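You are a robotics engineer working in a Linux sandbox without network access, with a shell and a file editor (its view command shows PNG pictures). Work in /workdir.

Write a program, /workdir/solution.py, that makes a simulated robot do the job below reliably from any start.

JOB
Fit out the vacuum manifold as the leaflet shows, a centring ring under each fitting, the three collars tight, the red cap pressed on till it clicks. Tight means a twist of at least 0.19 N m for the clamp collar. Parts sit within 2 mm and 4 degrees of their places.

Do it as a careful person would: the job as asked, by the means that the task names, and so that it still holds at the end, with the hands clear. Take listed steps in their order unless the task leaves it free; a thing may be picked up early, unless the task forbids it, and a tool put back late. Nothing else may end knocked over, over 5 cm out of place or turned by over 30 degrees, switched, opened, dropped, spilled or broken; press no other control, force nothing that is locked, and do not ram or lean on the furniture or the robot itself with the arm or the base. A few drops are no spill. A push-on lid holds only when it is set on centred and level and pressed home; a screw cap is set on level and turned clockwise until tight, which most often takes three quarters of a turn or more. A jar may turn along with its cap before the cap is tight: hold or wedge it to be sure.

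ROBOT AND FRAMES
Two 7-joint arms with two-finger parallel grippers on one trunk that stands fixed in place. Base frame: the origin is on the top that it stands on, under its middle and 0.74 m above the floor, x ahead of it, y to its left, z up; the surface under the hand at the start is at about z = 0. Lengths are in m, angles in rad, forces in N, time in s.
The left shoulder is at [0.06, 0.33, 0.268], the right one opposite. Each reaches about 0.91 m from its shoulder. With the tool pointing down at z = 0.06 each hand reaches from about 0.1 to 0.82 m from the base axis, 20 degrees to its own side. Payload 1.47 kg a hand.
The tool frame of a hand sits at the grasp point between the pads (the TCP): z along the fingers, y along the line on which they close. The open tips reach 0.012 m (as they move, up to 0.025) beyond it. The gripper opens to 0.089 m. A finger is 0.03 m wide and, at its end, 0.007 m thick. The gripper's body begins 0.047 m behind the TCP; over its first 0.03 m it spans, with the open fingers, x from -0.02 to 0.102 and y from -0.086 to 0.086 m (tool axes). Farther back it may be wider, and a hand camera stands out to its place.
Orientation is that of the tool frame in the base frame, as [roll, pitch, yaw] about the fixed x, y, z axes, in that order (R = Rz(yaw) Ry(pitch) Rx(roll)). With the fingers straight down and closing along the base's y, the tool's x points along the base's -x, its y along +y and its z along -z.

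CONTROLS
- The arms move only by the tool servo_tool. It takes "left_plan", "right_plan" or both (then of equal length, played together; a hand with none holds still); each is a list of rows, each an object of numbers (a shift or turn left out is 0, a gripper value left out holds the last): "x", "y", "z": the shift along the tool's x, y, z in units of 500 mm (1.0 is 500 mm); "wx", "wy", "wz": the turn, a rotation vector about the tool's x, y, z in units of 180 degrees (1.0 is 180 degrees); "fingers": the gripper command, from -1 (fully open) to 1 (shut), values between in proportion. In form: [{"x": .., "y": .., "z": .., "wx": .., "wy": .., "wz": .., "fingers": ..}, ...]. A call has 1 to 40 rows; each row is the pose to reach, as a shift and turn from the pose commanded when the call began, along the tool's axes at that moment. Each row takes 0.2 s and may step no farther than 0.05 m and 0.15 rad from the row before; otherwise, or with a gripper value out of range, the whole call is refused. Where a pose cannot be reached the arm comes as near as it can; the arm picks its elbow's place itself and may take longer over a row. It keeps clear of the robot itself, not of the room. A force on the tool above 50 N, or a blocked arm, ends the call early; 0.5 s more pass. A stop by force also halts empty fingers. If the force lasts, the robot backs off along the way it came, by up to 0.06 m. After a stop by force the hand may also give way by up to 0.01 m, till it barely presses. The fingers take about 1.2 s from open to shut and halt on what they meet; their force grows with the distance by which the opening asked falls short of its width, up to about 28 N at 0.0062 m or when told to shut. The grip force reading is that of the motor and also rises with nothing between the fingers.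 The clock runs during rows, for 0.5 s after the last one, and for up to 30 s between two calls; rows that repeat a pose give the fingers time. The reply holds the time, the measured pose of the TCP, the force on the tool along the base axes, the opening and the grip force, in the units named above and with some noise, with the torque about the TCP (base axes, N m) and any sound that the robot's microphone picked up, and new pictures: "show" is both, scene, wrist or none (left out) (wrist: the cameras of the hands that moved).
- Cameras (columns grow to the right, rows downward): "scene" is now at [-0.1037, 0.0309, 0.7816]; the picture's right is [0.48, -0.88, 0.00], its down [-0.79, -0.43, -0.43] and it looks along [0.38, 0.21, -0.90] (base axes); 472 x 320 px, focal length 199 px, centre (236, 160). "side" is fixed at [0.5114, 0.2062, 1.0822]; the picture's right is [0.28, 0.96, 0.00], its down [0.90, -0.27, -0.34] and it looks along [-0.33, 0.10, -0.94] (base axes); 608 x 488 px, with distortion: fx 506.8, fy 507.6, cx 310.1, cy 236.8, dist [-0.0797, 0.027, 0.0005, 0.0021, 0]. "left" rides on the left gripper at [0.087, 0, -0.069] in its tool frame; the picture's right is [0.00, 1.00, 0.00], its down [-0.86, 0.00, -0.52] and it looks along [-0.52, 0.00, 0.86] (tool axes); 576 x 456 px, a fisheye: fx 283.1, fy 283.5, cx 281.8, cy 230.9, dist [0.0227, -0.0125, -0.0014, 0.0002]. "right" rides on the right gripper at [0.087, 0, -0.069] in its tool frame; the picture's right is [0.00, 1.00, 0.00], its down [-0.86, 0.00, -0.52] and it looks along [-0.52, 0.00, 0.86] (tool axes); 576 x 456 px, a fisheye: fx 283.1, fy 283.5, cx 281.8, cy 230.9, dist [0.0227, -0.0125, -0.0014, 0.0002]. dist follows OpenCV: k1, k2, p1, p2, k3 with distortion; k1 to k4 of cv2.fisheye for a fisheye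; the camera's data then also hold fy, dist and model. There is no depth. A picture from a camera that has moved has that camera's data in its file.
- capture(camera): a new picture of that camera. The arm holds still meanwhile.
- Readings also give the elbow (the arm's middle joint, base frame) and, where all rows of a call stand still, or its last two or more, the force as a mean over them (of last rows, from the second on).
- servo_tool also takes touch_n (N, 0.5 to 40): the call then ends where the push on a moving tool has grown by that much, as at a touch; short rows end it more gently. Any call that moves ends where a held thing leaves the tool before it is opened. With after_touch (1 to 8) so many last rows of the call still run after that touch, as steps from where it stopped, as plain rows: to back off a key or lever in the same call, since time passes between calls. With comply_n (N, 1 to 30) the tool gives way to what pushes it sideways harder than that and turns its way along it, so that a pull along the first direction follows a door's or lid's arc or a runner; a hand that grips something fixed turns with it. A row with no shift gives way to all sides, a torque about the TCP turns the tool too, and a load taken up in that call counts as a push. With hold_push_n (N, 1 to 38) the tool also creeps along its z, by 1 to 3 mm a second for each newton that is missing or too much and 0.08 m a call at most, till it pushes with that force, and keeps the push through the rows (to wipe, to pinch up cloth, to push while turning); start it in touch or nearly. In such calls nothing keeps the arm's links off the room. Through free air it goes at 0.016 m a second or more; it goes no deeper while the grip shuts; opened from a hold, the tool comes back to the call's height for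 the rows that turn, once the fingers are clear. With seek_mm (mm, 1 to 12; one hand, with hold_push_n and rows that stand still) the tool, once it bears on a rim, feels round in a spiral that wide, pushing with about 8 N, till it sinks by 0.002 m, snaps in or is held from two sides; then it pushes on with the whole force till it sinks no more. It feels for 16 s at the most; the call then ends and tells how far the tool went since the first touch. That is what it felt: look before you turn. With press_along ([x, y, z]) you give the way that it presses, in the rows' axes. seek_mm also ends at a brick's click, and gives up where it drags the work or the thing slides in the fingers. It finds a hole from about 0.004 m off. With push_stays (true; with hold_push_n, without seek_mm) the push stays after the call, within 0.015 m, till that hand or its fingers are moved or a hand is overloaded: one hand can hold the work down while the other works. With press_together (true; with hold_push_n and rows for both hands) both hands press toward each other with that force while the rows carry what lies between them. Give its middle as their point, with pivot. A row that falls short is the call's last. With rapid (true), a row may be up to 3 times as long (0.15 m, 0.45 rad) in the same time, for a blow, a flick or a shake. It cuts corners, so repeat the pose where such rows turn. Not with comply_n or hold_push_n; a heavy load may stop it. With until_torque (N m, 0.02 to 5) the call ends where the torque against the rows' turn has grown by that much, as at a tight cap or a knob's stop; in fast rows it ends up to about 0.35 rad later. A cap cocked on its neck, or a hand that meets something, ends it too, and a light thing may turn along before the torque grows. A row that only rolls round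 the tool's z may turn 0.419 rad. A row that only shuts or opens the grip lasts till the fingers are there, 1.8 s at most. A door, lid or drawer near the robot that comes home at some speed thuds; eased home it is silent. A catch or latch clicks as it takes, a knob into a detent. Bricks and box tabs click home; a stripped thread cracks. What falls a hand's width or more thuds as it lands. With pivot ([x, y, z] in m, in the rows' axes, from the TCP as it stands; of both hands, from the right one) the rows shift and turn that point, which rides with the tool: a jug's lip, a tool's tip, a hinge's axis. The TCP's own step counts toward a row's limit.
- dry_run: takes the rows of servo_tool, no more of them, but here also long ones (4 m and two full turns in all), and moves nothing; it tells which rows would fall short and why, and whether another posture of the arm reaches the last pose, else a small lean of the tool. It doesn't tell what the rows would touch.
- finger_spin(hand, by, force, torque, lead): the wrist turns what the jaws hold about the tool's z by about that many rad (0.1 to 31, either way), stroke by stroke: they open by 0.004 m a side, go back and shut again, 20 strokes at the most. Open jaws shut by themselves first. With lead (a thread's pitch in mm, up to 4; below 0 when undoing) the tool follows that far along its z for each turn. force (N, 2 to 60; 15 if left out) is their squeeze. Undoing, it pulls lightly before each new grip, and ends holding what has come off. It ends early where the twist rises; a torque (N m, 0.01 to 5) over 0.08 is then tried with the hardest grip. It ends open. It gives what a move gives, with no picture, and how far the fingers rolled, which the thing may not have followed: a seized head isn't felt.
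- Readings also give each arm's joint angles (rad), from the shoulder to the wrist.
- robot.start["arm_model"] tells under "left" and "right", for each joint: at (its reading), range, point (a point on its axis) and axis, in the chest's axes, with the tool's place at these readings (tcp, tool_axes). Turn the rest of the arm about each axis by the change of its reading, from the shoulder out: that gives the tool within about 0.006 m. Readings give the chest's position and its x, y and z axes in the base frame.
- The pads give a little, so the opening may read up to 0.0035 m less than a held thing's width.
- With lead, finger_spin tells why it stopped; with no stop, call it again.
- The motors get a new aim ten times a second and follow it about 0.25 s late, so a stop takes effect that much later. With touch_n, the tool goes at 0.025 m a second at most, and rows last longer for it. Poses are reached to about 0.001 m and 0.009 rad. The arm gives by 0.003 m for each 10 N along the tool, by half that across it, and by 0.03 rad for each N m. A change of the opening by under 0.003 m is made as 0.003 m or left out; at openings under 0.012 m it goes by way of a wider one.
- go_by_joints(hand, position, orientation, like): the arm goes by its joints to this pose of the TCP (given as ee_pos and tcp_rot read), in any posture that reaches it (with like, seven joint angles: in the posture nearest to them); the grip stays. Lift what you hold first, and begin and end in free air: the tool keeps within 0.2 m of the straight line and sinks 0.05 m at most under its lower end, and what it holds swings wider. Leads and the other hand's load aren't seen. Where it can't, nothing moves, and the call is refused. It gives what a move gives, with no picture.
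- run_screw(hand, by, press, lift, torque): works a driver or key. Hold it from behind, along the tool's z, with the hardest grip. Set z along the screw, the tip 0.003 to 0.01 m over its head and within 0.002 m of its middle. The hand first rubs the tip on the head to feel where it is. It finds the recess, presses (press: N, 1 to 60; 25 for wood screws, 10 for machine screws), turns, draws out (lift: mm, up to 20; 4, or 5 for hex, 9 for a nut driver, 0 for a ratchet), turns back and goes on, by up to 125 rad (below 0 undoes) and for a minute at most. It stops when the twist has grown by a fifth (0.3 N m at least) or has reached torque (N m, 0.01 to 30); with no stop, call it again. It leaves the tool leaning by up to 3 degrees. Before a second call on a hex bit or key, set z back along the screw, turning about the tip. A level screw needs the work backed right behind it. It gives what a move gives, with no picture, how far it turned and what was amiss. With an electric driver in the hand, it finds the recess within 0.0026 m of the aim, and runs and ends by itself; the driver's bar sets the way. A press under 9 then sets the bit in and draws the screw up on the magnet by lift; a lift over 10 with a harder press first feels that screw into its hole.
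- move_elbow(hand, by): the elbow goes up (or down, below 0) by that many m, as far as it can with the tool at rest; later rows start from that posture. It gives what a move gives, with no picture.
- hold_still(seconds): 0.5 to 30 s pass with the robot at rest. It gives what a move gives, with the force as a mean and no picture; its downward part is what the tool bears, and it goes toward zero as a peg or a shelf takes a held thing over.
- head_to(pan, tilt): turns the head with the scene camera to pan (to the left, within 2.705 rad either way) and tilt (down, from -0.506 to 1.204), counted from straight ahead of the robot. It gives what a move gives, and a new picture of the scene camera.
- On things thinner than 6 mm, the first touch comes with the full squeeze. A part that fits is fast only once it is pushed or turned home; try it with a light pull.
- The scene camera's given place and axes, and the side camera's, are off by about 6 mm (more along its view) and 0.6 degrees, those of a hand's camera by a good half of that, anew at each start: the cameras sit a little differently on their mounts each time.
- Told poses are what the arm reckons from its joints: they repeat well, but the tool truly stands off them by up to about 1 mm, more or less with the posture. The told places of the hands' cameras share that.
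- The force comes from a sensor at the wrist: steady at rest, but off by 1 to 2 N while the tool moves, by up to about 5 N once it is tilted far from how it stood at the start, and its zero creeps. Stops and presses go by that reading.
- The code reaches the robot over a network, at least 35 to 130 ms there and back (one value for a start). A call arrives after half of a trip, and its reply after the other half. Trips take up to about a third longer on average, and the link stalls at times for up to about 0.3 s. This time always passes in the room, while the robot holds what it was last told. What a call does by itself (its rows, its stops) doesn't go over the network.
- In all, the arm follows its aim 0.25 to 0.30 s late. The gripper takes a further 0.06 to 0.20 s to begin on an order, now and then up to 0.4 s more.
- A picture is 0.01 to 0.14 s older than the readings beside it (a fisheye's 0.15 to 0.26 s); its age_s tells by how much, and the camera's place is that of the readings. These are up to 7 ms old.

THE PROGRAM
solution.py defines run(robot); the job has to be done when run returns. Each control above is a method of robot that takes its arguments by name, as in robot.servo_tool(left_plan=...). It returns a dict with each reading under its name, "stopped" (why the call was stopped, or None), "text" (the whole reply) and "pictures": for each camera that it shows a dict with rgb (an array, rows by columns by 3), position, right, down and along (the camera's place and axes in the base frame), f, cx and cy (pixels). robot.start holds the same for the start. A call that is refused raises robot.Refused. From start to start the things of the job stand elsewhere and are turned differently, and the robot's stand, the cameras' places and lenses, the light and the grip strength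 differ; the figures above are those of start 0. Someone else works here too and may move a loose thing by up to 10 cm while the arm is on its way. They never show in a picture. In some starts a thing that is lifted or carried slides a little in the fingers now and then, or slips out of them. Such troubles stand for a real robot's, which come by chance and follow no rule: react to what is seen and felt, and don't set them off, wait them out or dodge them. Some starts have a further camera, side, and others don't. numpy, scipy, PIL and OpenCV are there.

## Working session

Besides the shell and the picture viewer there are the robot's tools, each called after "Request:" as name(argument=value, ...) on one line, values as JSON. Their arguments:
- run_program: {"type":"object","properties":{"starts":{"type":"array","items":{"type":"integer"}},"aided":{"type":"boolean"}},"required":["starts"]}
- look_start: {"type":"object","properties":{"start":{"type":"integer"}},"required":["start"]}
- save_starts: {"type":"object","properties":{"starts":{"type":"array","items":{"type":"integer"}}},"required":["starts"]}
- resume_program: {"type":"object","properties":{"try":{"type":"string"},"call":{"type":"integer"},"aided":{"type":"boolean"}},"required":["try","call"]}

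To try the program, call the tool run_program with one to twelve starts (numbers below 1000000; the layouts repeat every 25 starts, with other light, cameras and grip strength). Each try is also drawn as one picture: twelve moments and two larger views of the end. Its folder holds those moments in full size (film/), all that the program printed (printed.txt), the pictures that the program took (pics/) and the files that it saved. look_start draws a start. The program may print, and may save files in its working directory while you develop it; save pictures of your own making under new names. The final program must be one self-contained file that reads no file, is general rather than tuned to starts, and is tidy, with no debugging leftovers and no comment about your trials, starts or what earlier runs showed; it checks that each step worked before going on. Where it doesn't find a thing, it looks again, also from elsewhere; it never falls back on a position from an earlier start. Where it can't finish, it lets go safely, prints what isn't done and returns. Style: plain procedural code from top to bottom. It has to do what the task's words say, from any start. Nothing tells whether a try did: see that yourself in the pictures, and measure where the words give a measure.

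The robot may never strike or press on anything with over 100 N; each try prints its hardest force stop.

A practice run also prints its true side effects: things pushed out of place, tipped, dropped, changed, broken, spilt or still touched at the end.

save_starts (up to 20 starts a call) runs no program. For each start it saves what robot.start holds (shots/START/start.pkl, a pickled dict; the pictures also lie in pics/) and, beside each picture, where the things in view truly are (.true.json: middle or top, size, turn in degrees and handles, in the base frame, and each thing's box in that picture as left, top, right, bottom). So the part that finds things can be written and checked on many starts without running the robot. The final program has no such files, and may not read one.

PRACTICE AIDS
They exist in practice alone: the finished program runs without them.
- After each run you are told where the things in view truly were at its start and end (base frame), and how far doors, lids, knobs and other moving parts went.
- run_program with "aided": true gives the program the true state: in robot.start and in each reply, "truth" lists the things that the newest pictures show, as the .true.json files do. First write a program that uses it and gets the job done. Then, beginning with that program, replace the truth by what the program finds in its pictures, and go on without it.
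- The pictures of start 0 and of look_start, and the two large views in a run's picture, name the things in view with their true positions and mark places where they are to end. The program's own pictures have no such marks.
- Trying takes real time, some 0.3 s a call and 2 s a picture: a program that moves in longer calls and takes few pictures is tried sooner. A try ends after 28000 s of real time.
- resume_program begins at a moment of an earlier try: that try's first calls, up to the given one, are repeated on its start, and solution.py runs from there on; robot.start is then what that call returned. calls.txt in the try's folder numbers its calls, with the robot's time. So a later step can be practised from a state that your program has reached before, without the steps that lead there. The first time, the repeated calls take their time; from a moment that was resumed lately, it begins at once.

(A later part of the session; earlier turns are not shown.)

View /workdir/v/b.png

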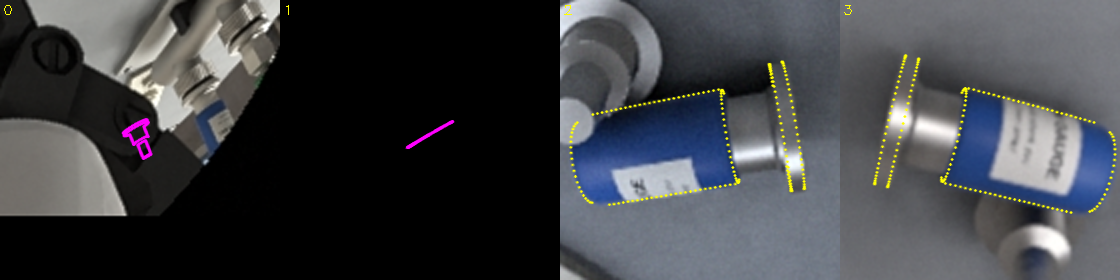

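```bash
cd /workdir && ls && wc -l src/*.py && cat build.py hook.py x4.py
```

```text
__pycache__
all.pkl
build.py
cam.py
cleft8.npy
cr8.npy
cright8.npy
det.pkl
dev.py
dev2.py
f1.py
f2.py
hook.py
k0.py
k1.py
k2.py
k3.py
kin.py
lay.py
lay2.py
lg.py
lib.py
m1.py
m2.py
m3.py
m4.py
manifolds.pkl
mastmodel.py
mastviews.pkl
mont.py
pics
ports8.npy
ports8left.npy
ports8right.npy
runs
shots
solution.py
src
start0
t1.py
t10.py
t11.py
t12.py
t13.py
t14.py
t15.py
t16.py
t17.py
t2.py
t3.py
t4.py
t5.py
t6.py
t7.py
t8.py
t9.py
tail.py
tv.py
v
x1.py
x2.py
x3.py
x4.py
  313 src/a_kin.py
   78 src/b_move.py
  196 src/c_see.py
  194 src/d_parts.py
  168 src/e_room.py
  200 src/f_find.py
  144 src/g_plan.py
  212 src/h_hand.py
  108 src/i_finish.py
   67 src/j_run.py
 1680 total
import glob,sys
parts=sorted(glob.glob('/workdir/src/[a-y]_*.py'))
text=''.join(open(p).read() for p in parts)
open('/workdir/lib.py','w').write(text)
if len(sys.argv)>1: open('/workdir/solution.py','w').write(text+open(sys.argv[1]).read())


import pickle as _pk, os as _os, sys as _sys
np.set_printoptions(precision=1, suppress=True, linewidth=200)
_n = [0, 0]
_log = open("log.txt", "w")
def note(*a):
    first = str(a[0]) if a else ""
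    _log.write(("\n" if first[:4] in ("ring", "gaug", "valv", "nozz", "coll", "cap2", "turn", "cap ", "SET:") else "") + " ".join(map(str, a)) + "; "); _log.flush()
_order = order
def order(job, control, **arguments):
    _n[1] += 1
    reply = _order(job, control, **arguments)
    if control == "capture":
        _n[0] += 1
        cam = arguments["camera"]
        f = _sys._getframe(); names = []
        while f and len(names) < 5: names.append(f.f_code.co_name); f = f.f_back
        if "calibrate" not in names: _log.write(f"v{_n[0]} ")
        _pk.dump(dict(camera=cam, picture=reply["pictures"][cam], truth=reply.get("truth"), tag=names[2:], call=_n[1],
                      error=job.mount_error[cam], manifold=getattr(job, "manifold", None), leaflet=getattr(job, "leaflet", None),
                      mounts=dict(job.mount_error), manifold_for=dict(job.manifold_for), stand=job.stand,
                      parts=[(p.kind, p.foot, p.axis, p.port) for p in job.parts],
                      grip={h: g and (g.part.kind, g.foot, g.lean) for h, g in job.grip.items()},
                      state={k: v for k, v in job.state.items() if k.startswith(("left_", "right_", "t")) and k not in ("text", "truth")}),
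                 open(f"v{_n[0]:03d}.pkl", "wb"))
    else:
        odd = [l for l in reply["text"].splitlines() if "heard" in l]
        if reply["stopped"] and not ("touch_n" in arguments or "until_torque" in arguments): odd.append(reply["stopped"][:90])
        if reply["stopped"] and "leaves" in reply["stopped"] + "" or reply["stopped"] and "held" in reply["stopped"]: odd.append(reply["stopped"][:90])
        if odd: _log.write(f"<<call {_n[1]} {control} {odd}>> ")
    return reply


# dev only: tip parts over on purpose to exercise the recovery
_put_on = put_on
_spoilt = set()
def put_on(job, way, port):
    part = way.grip.part; hand = way.hand
    if part.kind in _spoilt:
        return _put_on(job, way, port)
    _spoilt.add(part.kind)
    g = job.grip[hand]
    for lean in ((1.1, 0.9) if part.kind != "ring" else (0.6,)):
        g2 = grip_at(part, g.foot, g.axis, lean)
        w = way_to_table(job, hand, g2, tool_pose(job, hand)[0])
        if w: break
    if not w: return _put_on(job, way, port)
    travel(job, hand, w.above, [w.near])
    shift_by(job, hand, -0.06 * UP, touch_n=5)
    set_opening(job, hand, opening_for(part.kind)); shift_by(job, hand, 0.06 * UP); job.let_slip = True
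    raise Setback("dropped on purpose")
```

```bash
cd /workdir && cat src/a_kin.py src/b_move.py
```

```text
"""Fit out the vacuum manifold: rings, fittings, collars and the red cap."""
import itertools
from types import SimpleNamespace

import cv2
import numpy as np
from scipy import ndimage
from scipy.optimize import least_squares
from scipy.spatial.transform import Rotation

# ---------------------------------------------------------------- the robot

HANDS = ("left", "right")
OTHER = {"left": "right", "right": "left"}
SHOULDER = {"left": np.array([0.06, 0.33, 0.268]), "right": np.array([0.06, -0.33, 0.268])}
SIGN = {"left": np.array([-1.0, 1, -1, 1, -1, 1, -1]), "right": np.ones(7)}
LINKS = np.array([[0, 0, 0], [0, 0, 0], [0, 0, 0.293], [0.0525, 0, 0],
                  [-0.0775, 0, 0.3425], [0, 0, 0], [-0.076, 0, 0.097]])
FLANGE_TO_TCP = 0.1498
LOW = np.array([-3.054, -2.024, -3.054, -0.052, -3.054, -1.658, -3.054])
HIGH = np.array([3.054, 2.059, 3.054, 3.159, 3.054, 3.106, 3.054])
FLIP = np.diag([-1.0, -1.0, 1.0])
UP = np.array([0.0, 0.0, 1.0])
FULL_WIDTH = 0.0888
CAMERA_AT = np.array([0.087, 0.0, -0.069])

# Capsules (frame, from, to, radius) of the right arm; frame 7 is the tool's. The left mirrors it.
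ARM_CAPSULES = [
    (0, (0, -0.02, 0), (0, 0.07, 0), 0.052),
    (1, (0, 0.075, 0), (0, 0.075, 0.11), 0.048), (1, (0, 0.04, 0.11), (0, -0.02, 0.11), 0.05),
    (1, (0, 0, 0.16), (0, 0, 0.2), 0.046),
    (2, (0, 0, -0.05), (0.0525, 0, 0), 0.05), (2, (0.0525, 0.015, 0), (0.0525, -0.07, 0), 0.048),
    (3, (-0.04, -0.07, 0.03), (-0.0775, -0.07, 0.06), 0.046), (3, (-0.0775, 0, 0.05), (-0.0775, 0, 0.19), 0.047),
    (4, (0, -0.03, -0.115), (0, -0.06, -0.08), 0.036), (4, (0, -0.06, -0.04), (0, -0.06, 0), 0.04),
    (5, (0, 0, 0), (-0.076, 0, -0.01), 0.044), (5, (-0.076, 0, 0.025), (-0.076, 0, 0.07), 0.042),
    (7, (0, 0, -0.145), (0, 0, -0.115), 0.04), (7, (0, -0.025, -0.08), (0, 0.025, -0.08), 0.031),
    (7, (0.012, -0.03, -0.06), (0.012, 0.03, -0.06), 0.013), (7, (-0.012, -0.03, -0.06), (-0.012, 0.03, -0.06), 0.013),
    (7, (0.04, 0, -0.088), (0.065, 0, -0.08), 0.012), (7, (0.087, 0, -0.074), (0.087, 0, -0.074), 0.023),
    (7, (-0.04, -0.012, -0.125), (-0.04, 0.012, -0.125), 0.02),
    (7, (-0.035, -0.012, -0.095), (-0.035, 0.012, -0.095), 0.018)]
# Balls of one finger: x, y beyond the pad, height over the tip, radius.
FINGER_BALLS = np.array([
    [-0.011, 0.0035, 0.004, 0.0045], [0, 0.0035, 0.004, 0.0045], [0.011, 0.0035, 0.004, 0.0045],
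    [-0.009, 0.005, 0.015, 0.007], [0.009, 0.005, 0.015, 0.007],
    [-0.007, 0.008, 0.029, 0.009], [0.007, 0.008, 0.029, 0.009],
    [0, 0.016, 0.045, 0.016], [0, 0.025, 0.063, 0.017]])
# The camera mast: capsules (from, to, radius), and the middle and half size of the plate at its foot.
MAST = [((0, 0, 0.02), (0, 0, 0.06), 0.046), ((-0.078, 0, 0.1), (-0.078, 0, 0.1), 0.035),
        ((0, 0, 0.1), (-0.16, 0, 0.76), 0.024), ((-0.16, 0, 0.8), (-0.16, 0, 0.8), 0.11)]
MAST_PLATE = np.array([[-0.003, 0, 0.098], [0.077, 0.028, 0.009]])


def unit(v):
    return v / (np.linalg.norm(v, axis=-1, keepdims=True) + 1e-12)


def norm(v):
    return np.linalg.norm(v, axis=-1)


def dot(a, b):
    return (a * b).sum(-1)


def wrap(angle):
    return (angle + np.pi) % (2 * np.pi) - np.pi


def rot_z(angle):
    angle = np.asarray(angle, float)
    c, s, o = np.cos(angle), np.sin(angle), np.zeros_like(angle)
    return np.stack([c, -s, o, s, c, o, o, o, o + 1], -1).reshape(angle.shape + (3, 3))


def rot_y(angle):
    angle = np.asarray(angle, float)
    c, s, o = np.cos(angle), np.sin(angle), np.zeros_like(angle)
    return np.stack([c, o, s, o, o + 1, o, -s, o, c], -1).reshape(angle.shape + (3, 3))


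def from_rotvec(vector):
    return Rotation.from_rotvec(vector).as_matrix()


def to_rotvec(matrix):
    return Rotation.from_matrix(matrix).as_rotvec()


def pointing_down(yaw, lean=0.0):
    """Tool axes with the camera looking towards yaw; a lean above 0 swings the wrist away from the camera."""
    return rot_z(yaw) @ np.diag([-1.0, 1.0, -1.0]) @ rot_y(lean)


def yaw_of(axes):
    return np.arctan2(-axes[0, 1], axes[1, 1])


def tip_reach(width):
    """How far the finger tips reach beyond the TCP at this opening."""
    return np.sqrt(0.055 ** 2 - (width / 2 - 0.0089) ** 2) - 0.030


def frames(hand, joints):
    """Place and axes of the seven joints and of the tool."""
    angles = np.asarray(joints, float) * SIGN[hand]
    place = np.broadcast_to(SHOULDER[hand], angles.shape[:-1] + (3,))
    axes = np.broadcast_to(np.eye(3), angles.shape[:-1] + (3, 3))
    out = []
    for j in range(7):
        place = place + axes @ LINKS[j]
        axes = axes @ (rot_y if j % 2 else rot_z)(angles[..., j])
        out.append((place, axes))
    out.append((place + axes[..., 2] * FLANGE_TO_TCP, axes @ FLIP))
    return out


def postures(hand, place, axes, count=120):
    """Joint angles that reach a tool pose, in closed form for a sweep of the last joint."""
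    a7 = np.linspace(-2.9, 2.9, count)
    r6 = axes @ FLIP @ rot_z(-a7)
    wrist = place - axes[:, 2] * FLANGE_TO_TCP - r6 @ LINKS[6] - SHOULDER[hand]
    reach = norm(wrist)
    upper, fore = LINKS[2] + LINKS[3], LINKS[4]
    y6 = r6[:, :, 1]
    flat = wrist - dot(wrist, y6)[:, None] * y6
    found = []
    with np.errstate(invalid="ignore", divide="ignore"):
        a4 = (np.arccos((reach ** 2 - upper @ upper - fore @ fore) / (2 * norm(upper) * norm(fore)))
              + np.arctan2(upper[0], upper[2]) - np.arctan2(fore[0], fore[2]))
        local = upper @ rot_y(a4) + fore
        cosine = (local[:, 2] / norm(flat))[:, None]
        for cone, side in itertools.product((1, -1), (1, -1)):
            z4 = cosine * unit(flat) + cone * np.sqrt(1 - cosine ** 2) * np.cross(y6, unit(flat))
            x4 = (wrist - local[:, 2:] * z4) / local[:, :1]
            r4 = np.stack([x4, np.cross(z4, x4), z4], -1)
            r3, rest = r4 @ rot_y(-a4), np.swapaxes(r4, 1, 2) @ r6
            found.append(np.stack([
                np.arctan2(side * r3[:, 1, 2], side * r3[:, 0, 2]), side * np.arccos(r3[:, 2, 2]),
                np.arctan2(side * r3[:, 2, 1], -side * r3[:, 2, 0]), a4,
                np.arctan2(-rest[:, 0, 1], rest[:, 1, 1]), np.arctan2(-rest[:, 2, 0], rest[:, 2, 2]), a7], -1))
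    joints = np.concatenate(found) * SIGN[hand]
    return joints[((joints > LOW + 0.1) & (joints < HIGH - 0.1)).all(1)]


def follow(hand, joints, place, axes):
    """The postures (steps, arms, 7) that arms pass while their tools go straight to a pose."""
    joints = np.array(joints, float).reshape(-1, 7)
    from_place, from_axes = (np.array(a) for a in frames(hand, joints)[7])
    turn = to_rotvec(axes @ np.swapaxes(from_axes, 1, 2))
    steps = int(max(2, np.ceil(norm(place - from_place).max() / 0.015), np.ceil(norm(turn).max() / 0.12)))
    passed = []
    for share in np.arange(1, steps + 1) / steps:
        aim_place, aim_axes = from_place + share * (place - from_place), from_rotvec(share * turn) @ from_axes
        for _ in range(2):
            chain = frames(hand, joints)
            spins = np.stack([chain[j][1][:, :, 1 if j % 2 else 2] * SIGN[hand][j] for j in range(7)], 1)
            levers = np.stack([chain[7][0] - chain[j][0] for j in range(7)], 1)
            jac = np.concatenate([np.cross(spins, levers), spins], 2)
            miss = np.concatenate([aim_place - chain[7][0], to_rotvec(aim_axes @ np.swapaxes(chain[7][1], 1, 2))], 1)
            step = jac @ np.linalg.solve(np.swapaxes(jac, 1, 2) @ jac + 1e-4 * np.eye(6), miss[:, :, None])
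            joints = joints + np.clip(step[:, :, 0], -0.3, 0.3)
        passed.append(joints)
    passed = np.array(passed)
    lost = (norm(frames(hand, joints)[7][0] - place) > 0.002) | ((passed < LOW + 0.03) | (passed > HIGH - 0.03)).any((0, 2))
    return passed, ~lost


# ---------------------------------------------------------------- clearance

def arm_balls(hand):
    rows = []
    for frame, a, b, radius in ARM_CAPSULES:
        count = int(np.ceil(norm(np.subtract(b, a)) / radius)) + 1
        rows += [(frame, *point, radius) for point in np.linspace(a, b, count)]
    return np.array(rows) * [1, 1, -1 if hand == "left" else 1, 1, 1]


ARM_BALLS = {hand: arm_balls(hand) for hand in HANDS}


def hand_balls(width, load=None):
    """Balls (x, y, z, radius) of the fingers and of what they hold, in the tool's frame."""
    finger = FINGER_BALLS * [1, 1, -1, 1] + [0, width / 2, tip_reach(width), 0]
    knuckle = np.append((finger[-1, :3] + [0, 0.035, -0.09]) / 2, 0.018)
    side = np.vstack([finger, knuckle])
    return np.vstack([side, side * [1, -1, 1, 1]] + ([] if load is None else [load]))


def body_balls(hand, joints, width, load=None):
    """Centres (postures, balls, 3), radii and frame numbers of a whole arm."""
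    extra = hand_balls(width, load)
    balls = np.vstack([ARM_BALLS[hand], np.c_[np.full(len(extra), 7), extra]])
    chain = frames(hand, np.reshape(joints, (-1, 7)))
    link = balls[:, 0].astype(int)
    centres = np.concatenate([chain[j][0][:, None] + balls[link == j, 1:4] @ np.swapaxes(chain[j][1], 1, 2)
                              for j in np.unique(link)], 1)
    return centres, balls[:, 4], link


def gap_to_capsule(points, a, b, radius):
    a, span = np.asarray(a, float), np.subtract(b, a)
    along = np.clip((points - a) @ span / (span @ span + 1e-12), 0, 1)
    return norm(points - a - along[..., None] * span) - radius


def gap_to_post(points, x, y, radius, top):
    out, over = np.hypot(points[..., 0] - x, points[..., 1] - y) - radius, points[..., 2] - top
    return np.hypot(np.maximum(out, 0), np.maximum(over, 0)) + np.minimum(np.maximum(out, over), 0)


def gap_to_balls(points, centres, radii):
    squares = dot(points, points)[..., None] + dot(centres, centres) - 2 * points @ centres.T
    return (np.sqrt(np.maximum(squares, 0)) - radii).min(-1)


def gap_to_things(points, room):
    """Distance to the things on the table, less the berth that each is given."""
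    gap = np.full(points.shape[:-1], 1.0)
    for post in room["posts"]:
        gap = np.minimum(gap, gap_to_post(points, *post))
    for capsule in room["capsules"]:
        gap = np.minimum(gap, gap_to_capsule(points, *capsule))
    for planes in room["solids"]:
        gap = np.minimum(gap, (points @ planes[:, :3].T - planes[:, 3]).max(-1))
    return gap


def gap_to_trunk(points):
    gap = norm(np.maximum(np.abs(points - MAST_PLATE[0]) - MAST_PLATE[1], 0))
    for capsule in MAST:
        gap = np.minimum(gap, gap_to_capsule(points, *capsule))
    gap = np.minimum(gap, gap_to_post(points, 0, 0, 0.05, 0.04))
    for x, y, _ in SHOULDER.values():
        gap = np.minimum(gap, gap_to_post(points, x, y, 0.048, 0.27))
        gap = np.minimum(gap, gap_to_post(points, x, y, 0.064, 0.012))
        gap = np.minimum(gap, gap_to_post(points, x - 0.07, y, 0.028, 0.05))
    return gap


def clearance(hand, joints, room, width, load=None, hand_only=False):
    """Room left round the arm and the hand with its load, for each posture."""
    centres, radii, link = body_balls(hand, joints, width, load)
    outer = link >= 2
    gap = gap_to_things(centres, room) - radii
    gap[:, outer] = np.minimum(gap[:, outer], gap_to_trunk(centres[:, outer]) - radii[outer] - 0.006)
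    gap = np.minimum(gap, gap_to_balls(centres, *room["other arm"]) - radii - 0.025)
    if hand_only:
        return gap[:, link == 7].min(1)
    far, near = link >= 5, link <= 2
    apart = norm(centres[:, far, None] - centres[:, None, near]) - radii[near]
    gap[:, far] = np.minimum(gap[:, far], apart.min(-1) - radii[far] - 0.008)
    far, near = link == 7, link == 3
    apart = norm(centres[:, far, None] - centres[:, None, near]) - radii[near]
    gap[:, far] = np.minimum(gap[:, far], apart.min(-1) - radii[far])
    bulky = np.arange(len(radii)) < len(ARM_BALLS[hand])
    gap[:, bulky] = np.minimum(gap[:, bulky], centres[:, bulky, 2] - radii[bulky])
    gap[:, ~bulky] = np.minimum(gap[:, ~bulky], 3 * (centres[:, ~bulky, 2] - radii[~bulky]) + 0.012)
    return np.minimum(gap[:, link < 7].min(1) - 0.01, gap[:, link == 7].min(1))


def awkwardness(joints):
    """How far postures are from elbow up, wrist straight and the joints in mid range."""
    joints = np.asarray(joints)
    edge = np.maximum(0, 0.5 - np.minimum(joints - LOW, HIGH - joints))
    return (0.5 * joints[..., 4] ** 2 + 0.15 * joints[..., 2] ** 2 + 0.03 * joints[..., 0] ** 2
            + 0.02 * joints[..., 6] ** 2 + 3 * (edge ** 2).sum(-1) + 2 * np.maximum(0, 0.6 - joints[..., 5]))


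def between(a, b, step=0.04):
    weights = np.array([1, 1, 0.7, 0.7, 0.5, 0.4, 0.2])
    return np.linspace(a, b, int(np.abs((b - a) * weights).max() / step) + 2)


def joint_path(hand, start, goal, room, width, load, seed=0):
    """Postures between which the arm can go straight by its joints, or None."""
    at_ends = clearance(hand, [start, goal], room, width, load)

    def free(a, b):
        way = between(a, b, 0.025)
        needed = np.minimum(0.015, np.minimum(at_ends[0] - 0.003 + 0.05 * norm(way - start),
                                              at_ends[1] - 0.003 + 0.05 * norm(way - goal)))
        return all((clearance(hand, way[k::4], room, width, load) >= needed[k::4]).all()
                   for k in (2, 0, 1, 3) if len(way) > k)

    if free(start, goal):
        return [goal]
    rng = np.random.default_rng(seed)
    trees = [[(start, None)], [(goal, None)]]
    for attempt in range(1500):
        grown, other = trees[attempt % 2], trees[1 - attempt % 2]
        share = rng.uniform(-0.2, 1.2)
        spread = np.array([0.7, 0.5, 0.5, 0.5, 0.4, 0.5, 1.0]) * min(0.4 + attempt / 200, 2.0)
        sample = np.clip(start + share * (goal - start) + spread * rng.normal(size=7), LOW + 0.12, HIGH - 0.12)
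        nearest = min(grown, key=lambda node: norm(node[0] - sample))
        sample = nearest[0] + (sample - nearest[0]) * min(1.0, rng.uniform(0.3, 1.2) / norm(sample - nearest[0]))
        if not free(nearest[0], sample):
            continue
        grown.append((sample, nearest))
        partner = min(other, key=lambda node: norm(node[0] - sample))
        if free(sample, partner[0]):
            halves = []
            for node in (grown[-1], partner)[::-1 if attempt % 2 else 1]:
                halves.append([])
                while node:
                    halves[-1].append(node[0])
                    node = node[1]
            way = halves[0][::-1] + halves[1]
            path, here = [], 0
            while here < len(way) - 1:
                here = next(k for k in range(len(way) - 1, here, -1) if k == here + 1 or free(way[here], way[k]))
                path.append(way[here])
            return path
    return None


# ---------------------------------------------------------------- moving

PARKED = np.array([0.0, -0.4, 0.0, 0.9, 0.0, 2.3, 0.0])


class Setback(Exception):
    """A step did not work out as planned."""


def order(job, control, **arguments):
    reply = getattr(job.robot, control)(**arguments)
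    job.state.update(reply)
    job.let_slip |= "left the tool" in (reply.get("stopped") or "")
    return reply


def reading(job, hand, name):
    return np.array(job.state[f"{hand}_{name}"], float)


def tool_pose(job, hand):
    return reading(job, hand, "ee_pos"), Rotation.from_euler("xyz", reading(job, hand, "tcp_rot")).as_matrix()


def servo(job, hand, place, axes=None, step=0.02, turn_step=0.12, rest=0, **options):
    """Take the tool straight to a pose. Rows count from the pose last commanded, which job.aim tracks."""
    from_place, from_axes = job.aim[hand]
    axes = from_axes if axes is None else axes
    shift, turn = (place - from_place) @ from_axes, to_rotvec(from_axes.T @ axes)
    count = int(np.clip(np.ceil(max(norm(shift) / step, norm(turn) / turn_step)), 1, 40 - rest))
    shares = np.append(np.arange(1, count + 1) / count, np.ones(rest))
    rows = [dict(zip(("x", "y", "z", "wx", "wy", "wz"), (share * np.append(shift / 0.5, turn / np.pi)).tolist()))
            for share in shares]
    reply = order(job, "servo_tool", **{f"{hand}_plan": rows}, **options)
    job.aim[hand] = (np.array(place, float), axes)
    if reply["stopped"] and "on the row's line" in reply["stopped"]:
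        way = unit(place - from_place)
        job.aim[hand] = (from_place + way * ((tool_pose(job, hand)[0] - from_place) @ way), axes)
    elif reply["stopped"]:
        job.aim[hand] = tool_pose(job, hand)
    return reply


def set_opening(job, hand, width):
    """Open the fingers to a width, or shut them for 0, and return the width that they reach."""
    order(job, "servo_tool", **{f"{hand}_plan": [{"fingers": float(np.clip(1 - 2 * width / FULL_WIDTH, -1, 1))}]})
    job.opened_to[hand] = width or job.opened_to[hand]
    return float(reading(job, hand, "width"))


def go_by_joints(job, hand, start, goal):
    """One straight leg in joint space; halved where the tool would stray far, or where the robot refuses it."""
    track = frames(hand, np.linspace(start, goal, 21))[7][0]
    place, axes = frames(hand, goal)[7]
    reply = None
    if gap_to_capsule(track, track[0], track[-1], 0).max() < 0.12 and track[:, 2].min() > track[[0, -1], 2].min() - 0.03:
        try:
            reply = order(job, "go_by_joints", hand=hand, position=place.tolist(), like=goal.tolist(),
                          orientation=Rotation.from_matrix(axes).as_euler("xyz").tolist())
            job.aim[hand] = tool_pose(job, hand) if reply["stopped"] else (place, axes)
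        except job.robot.Refused:
            note("<<refused", hand, start.round(2).tolist(), goal.round(2).tolist(), ">>")
            reply = servo(job, hand, place, axes) if norm(goal - start) < 0.3 else None
    if reply is None:
        go_by_joints(job, hand, start, (start + goal) / 2)
        go_by_joints(job, hand, (start + goal) / 2, goal)
    elif reply["stopped"]:
        raise Setback(f"the {hand} arm {reply['stopped']}")


def stand_up(job, hand):
    """Draw an arm up over its own base, where it hides little and is out of the other's way."""
    place, axes = job.aim[hand]
    servo(job, hand, np.append(place[:2], max(place[2], 0.40)), step=0.04)
    joints = reading(job, hand, "joint angles")
    go_by_joints(job, hand, joints, PARKED + joints * [1, 0, 0, 0, 0, 0, 0.5])
```

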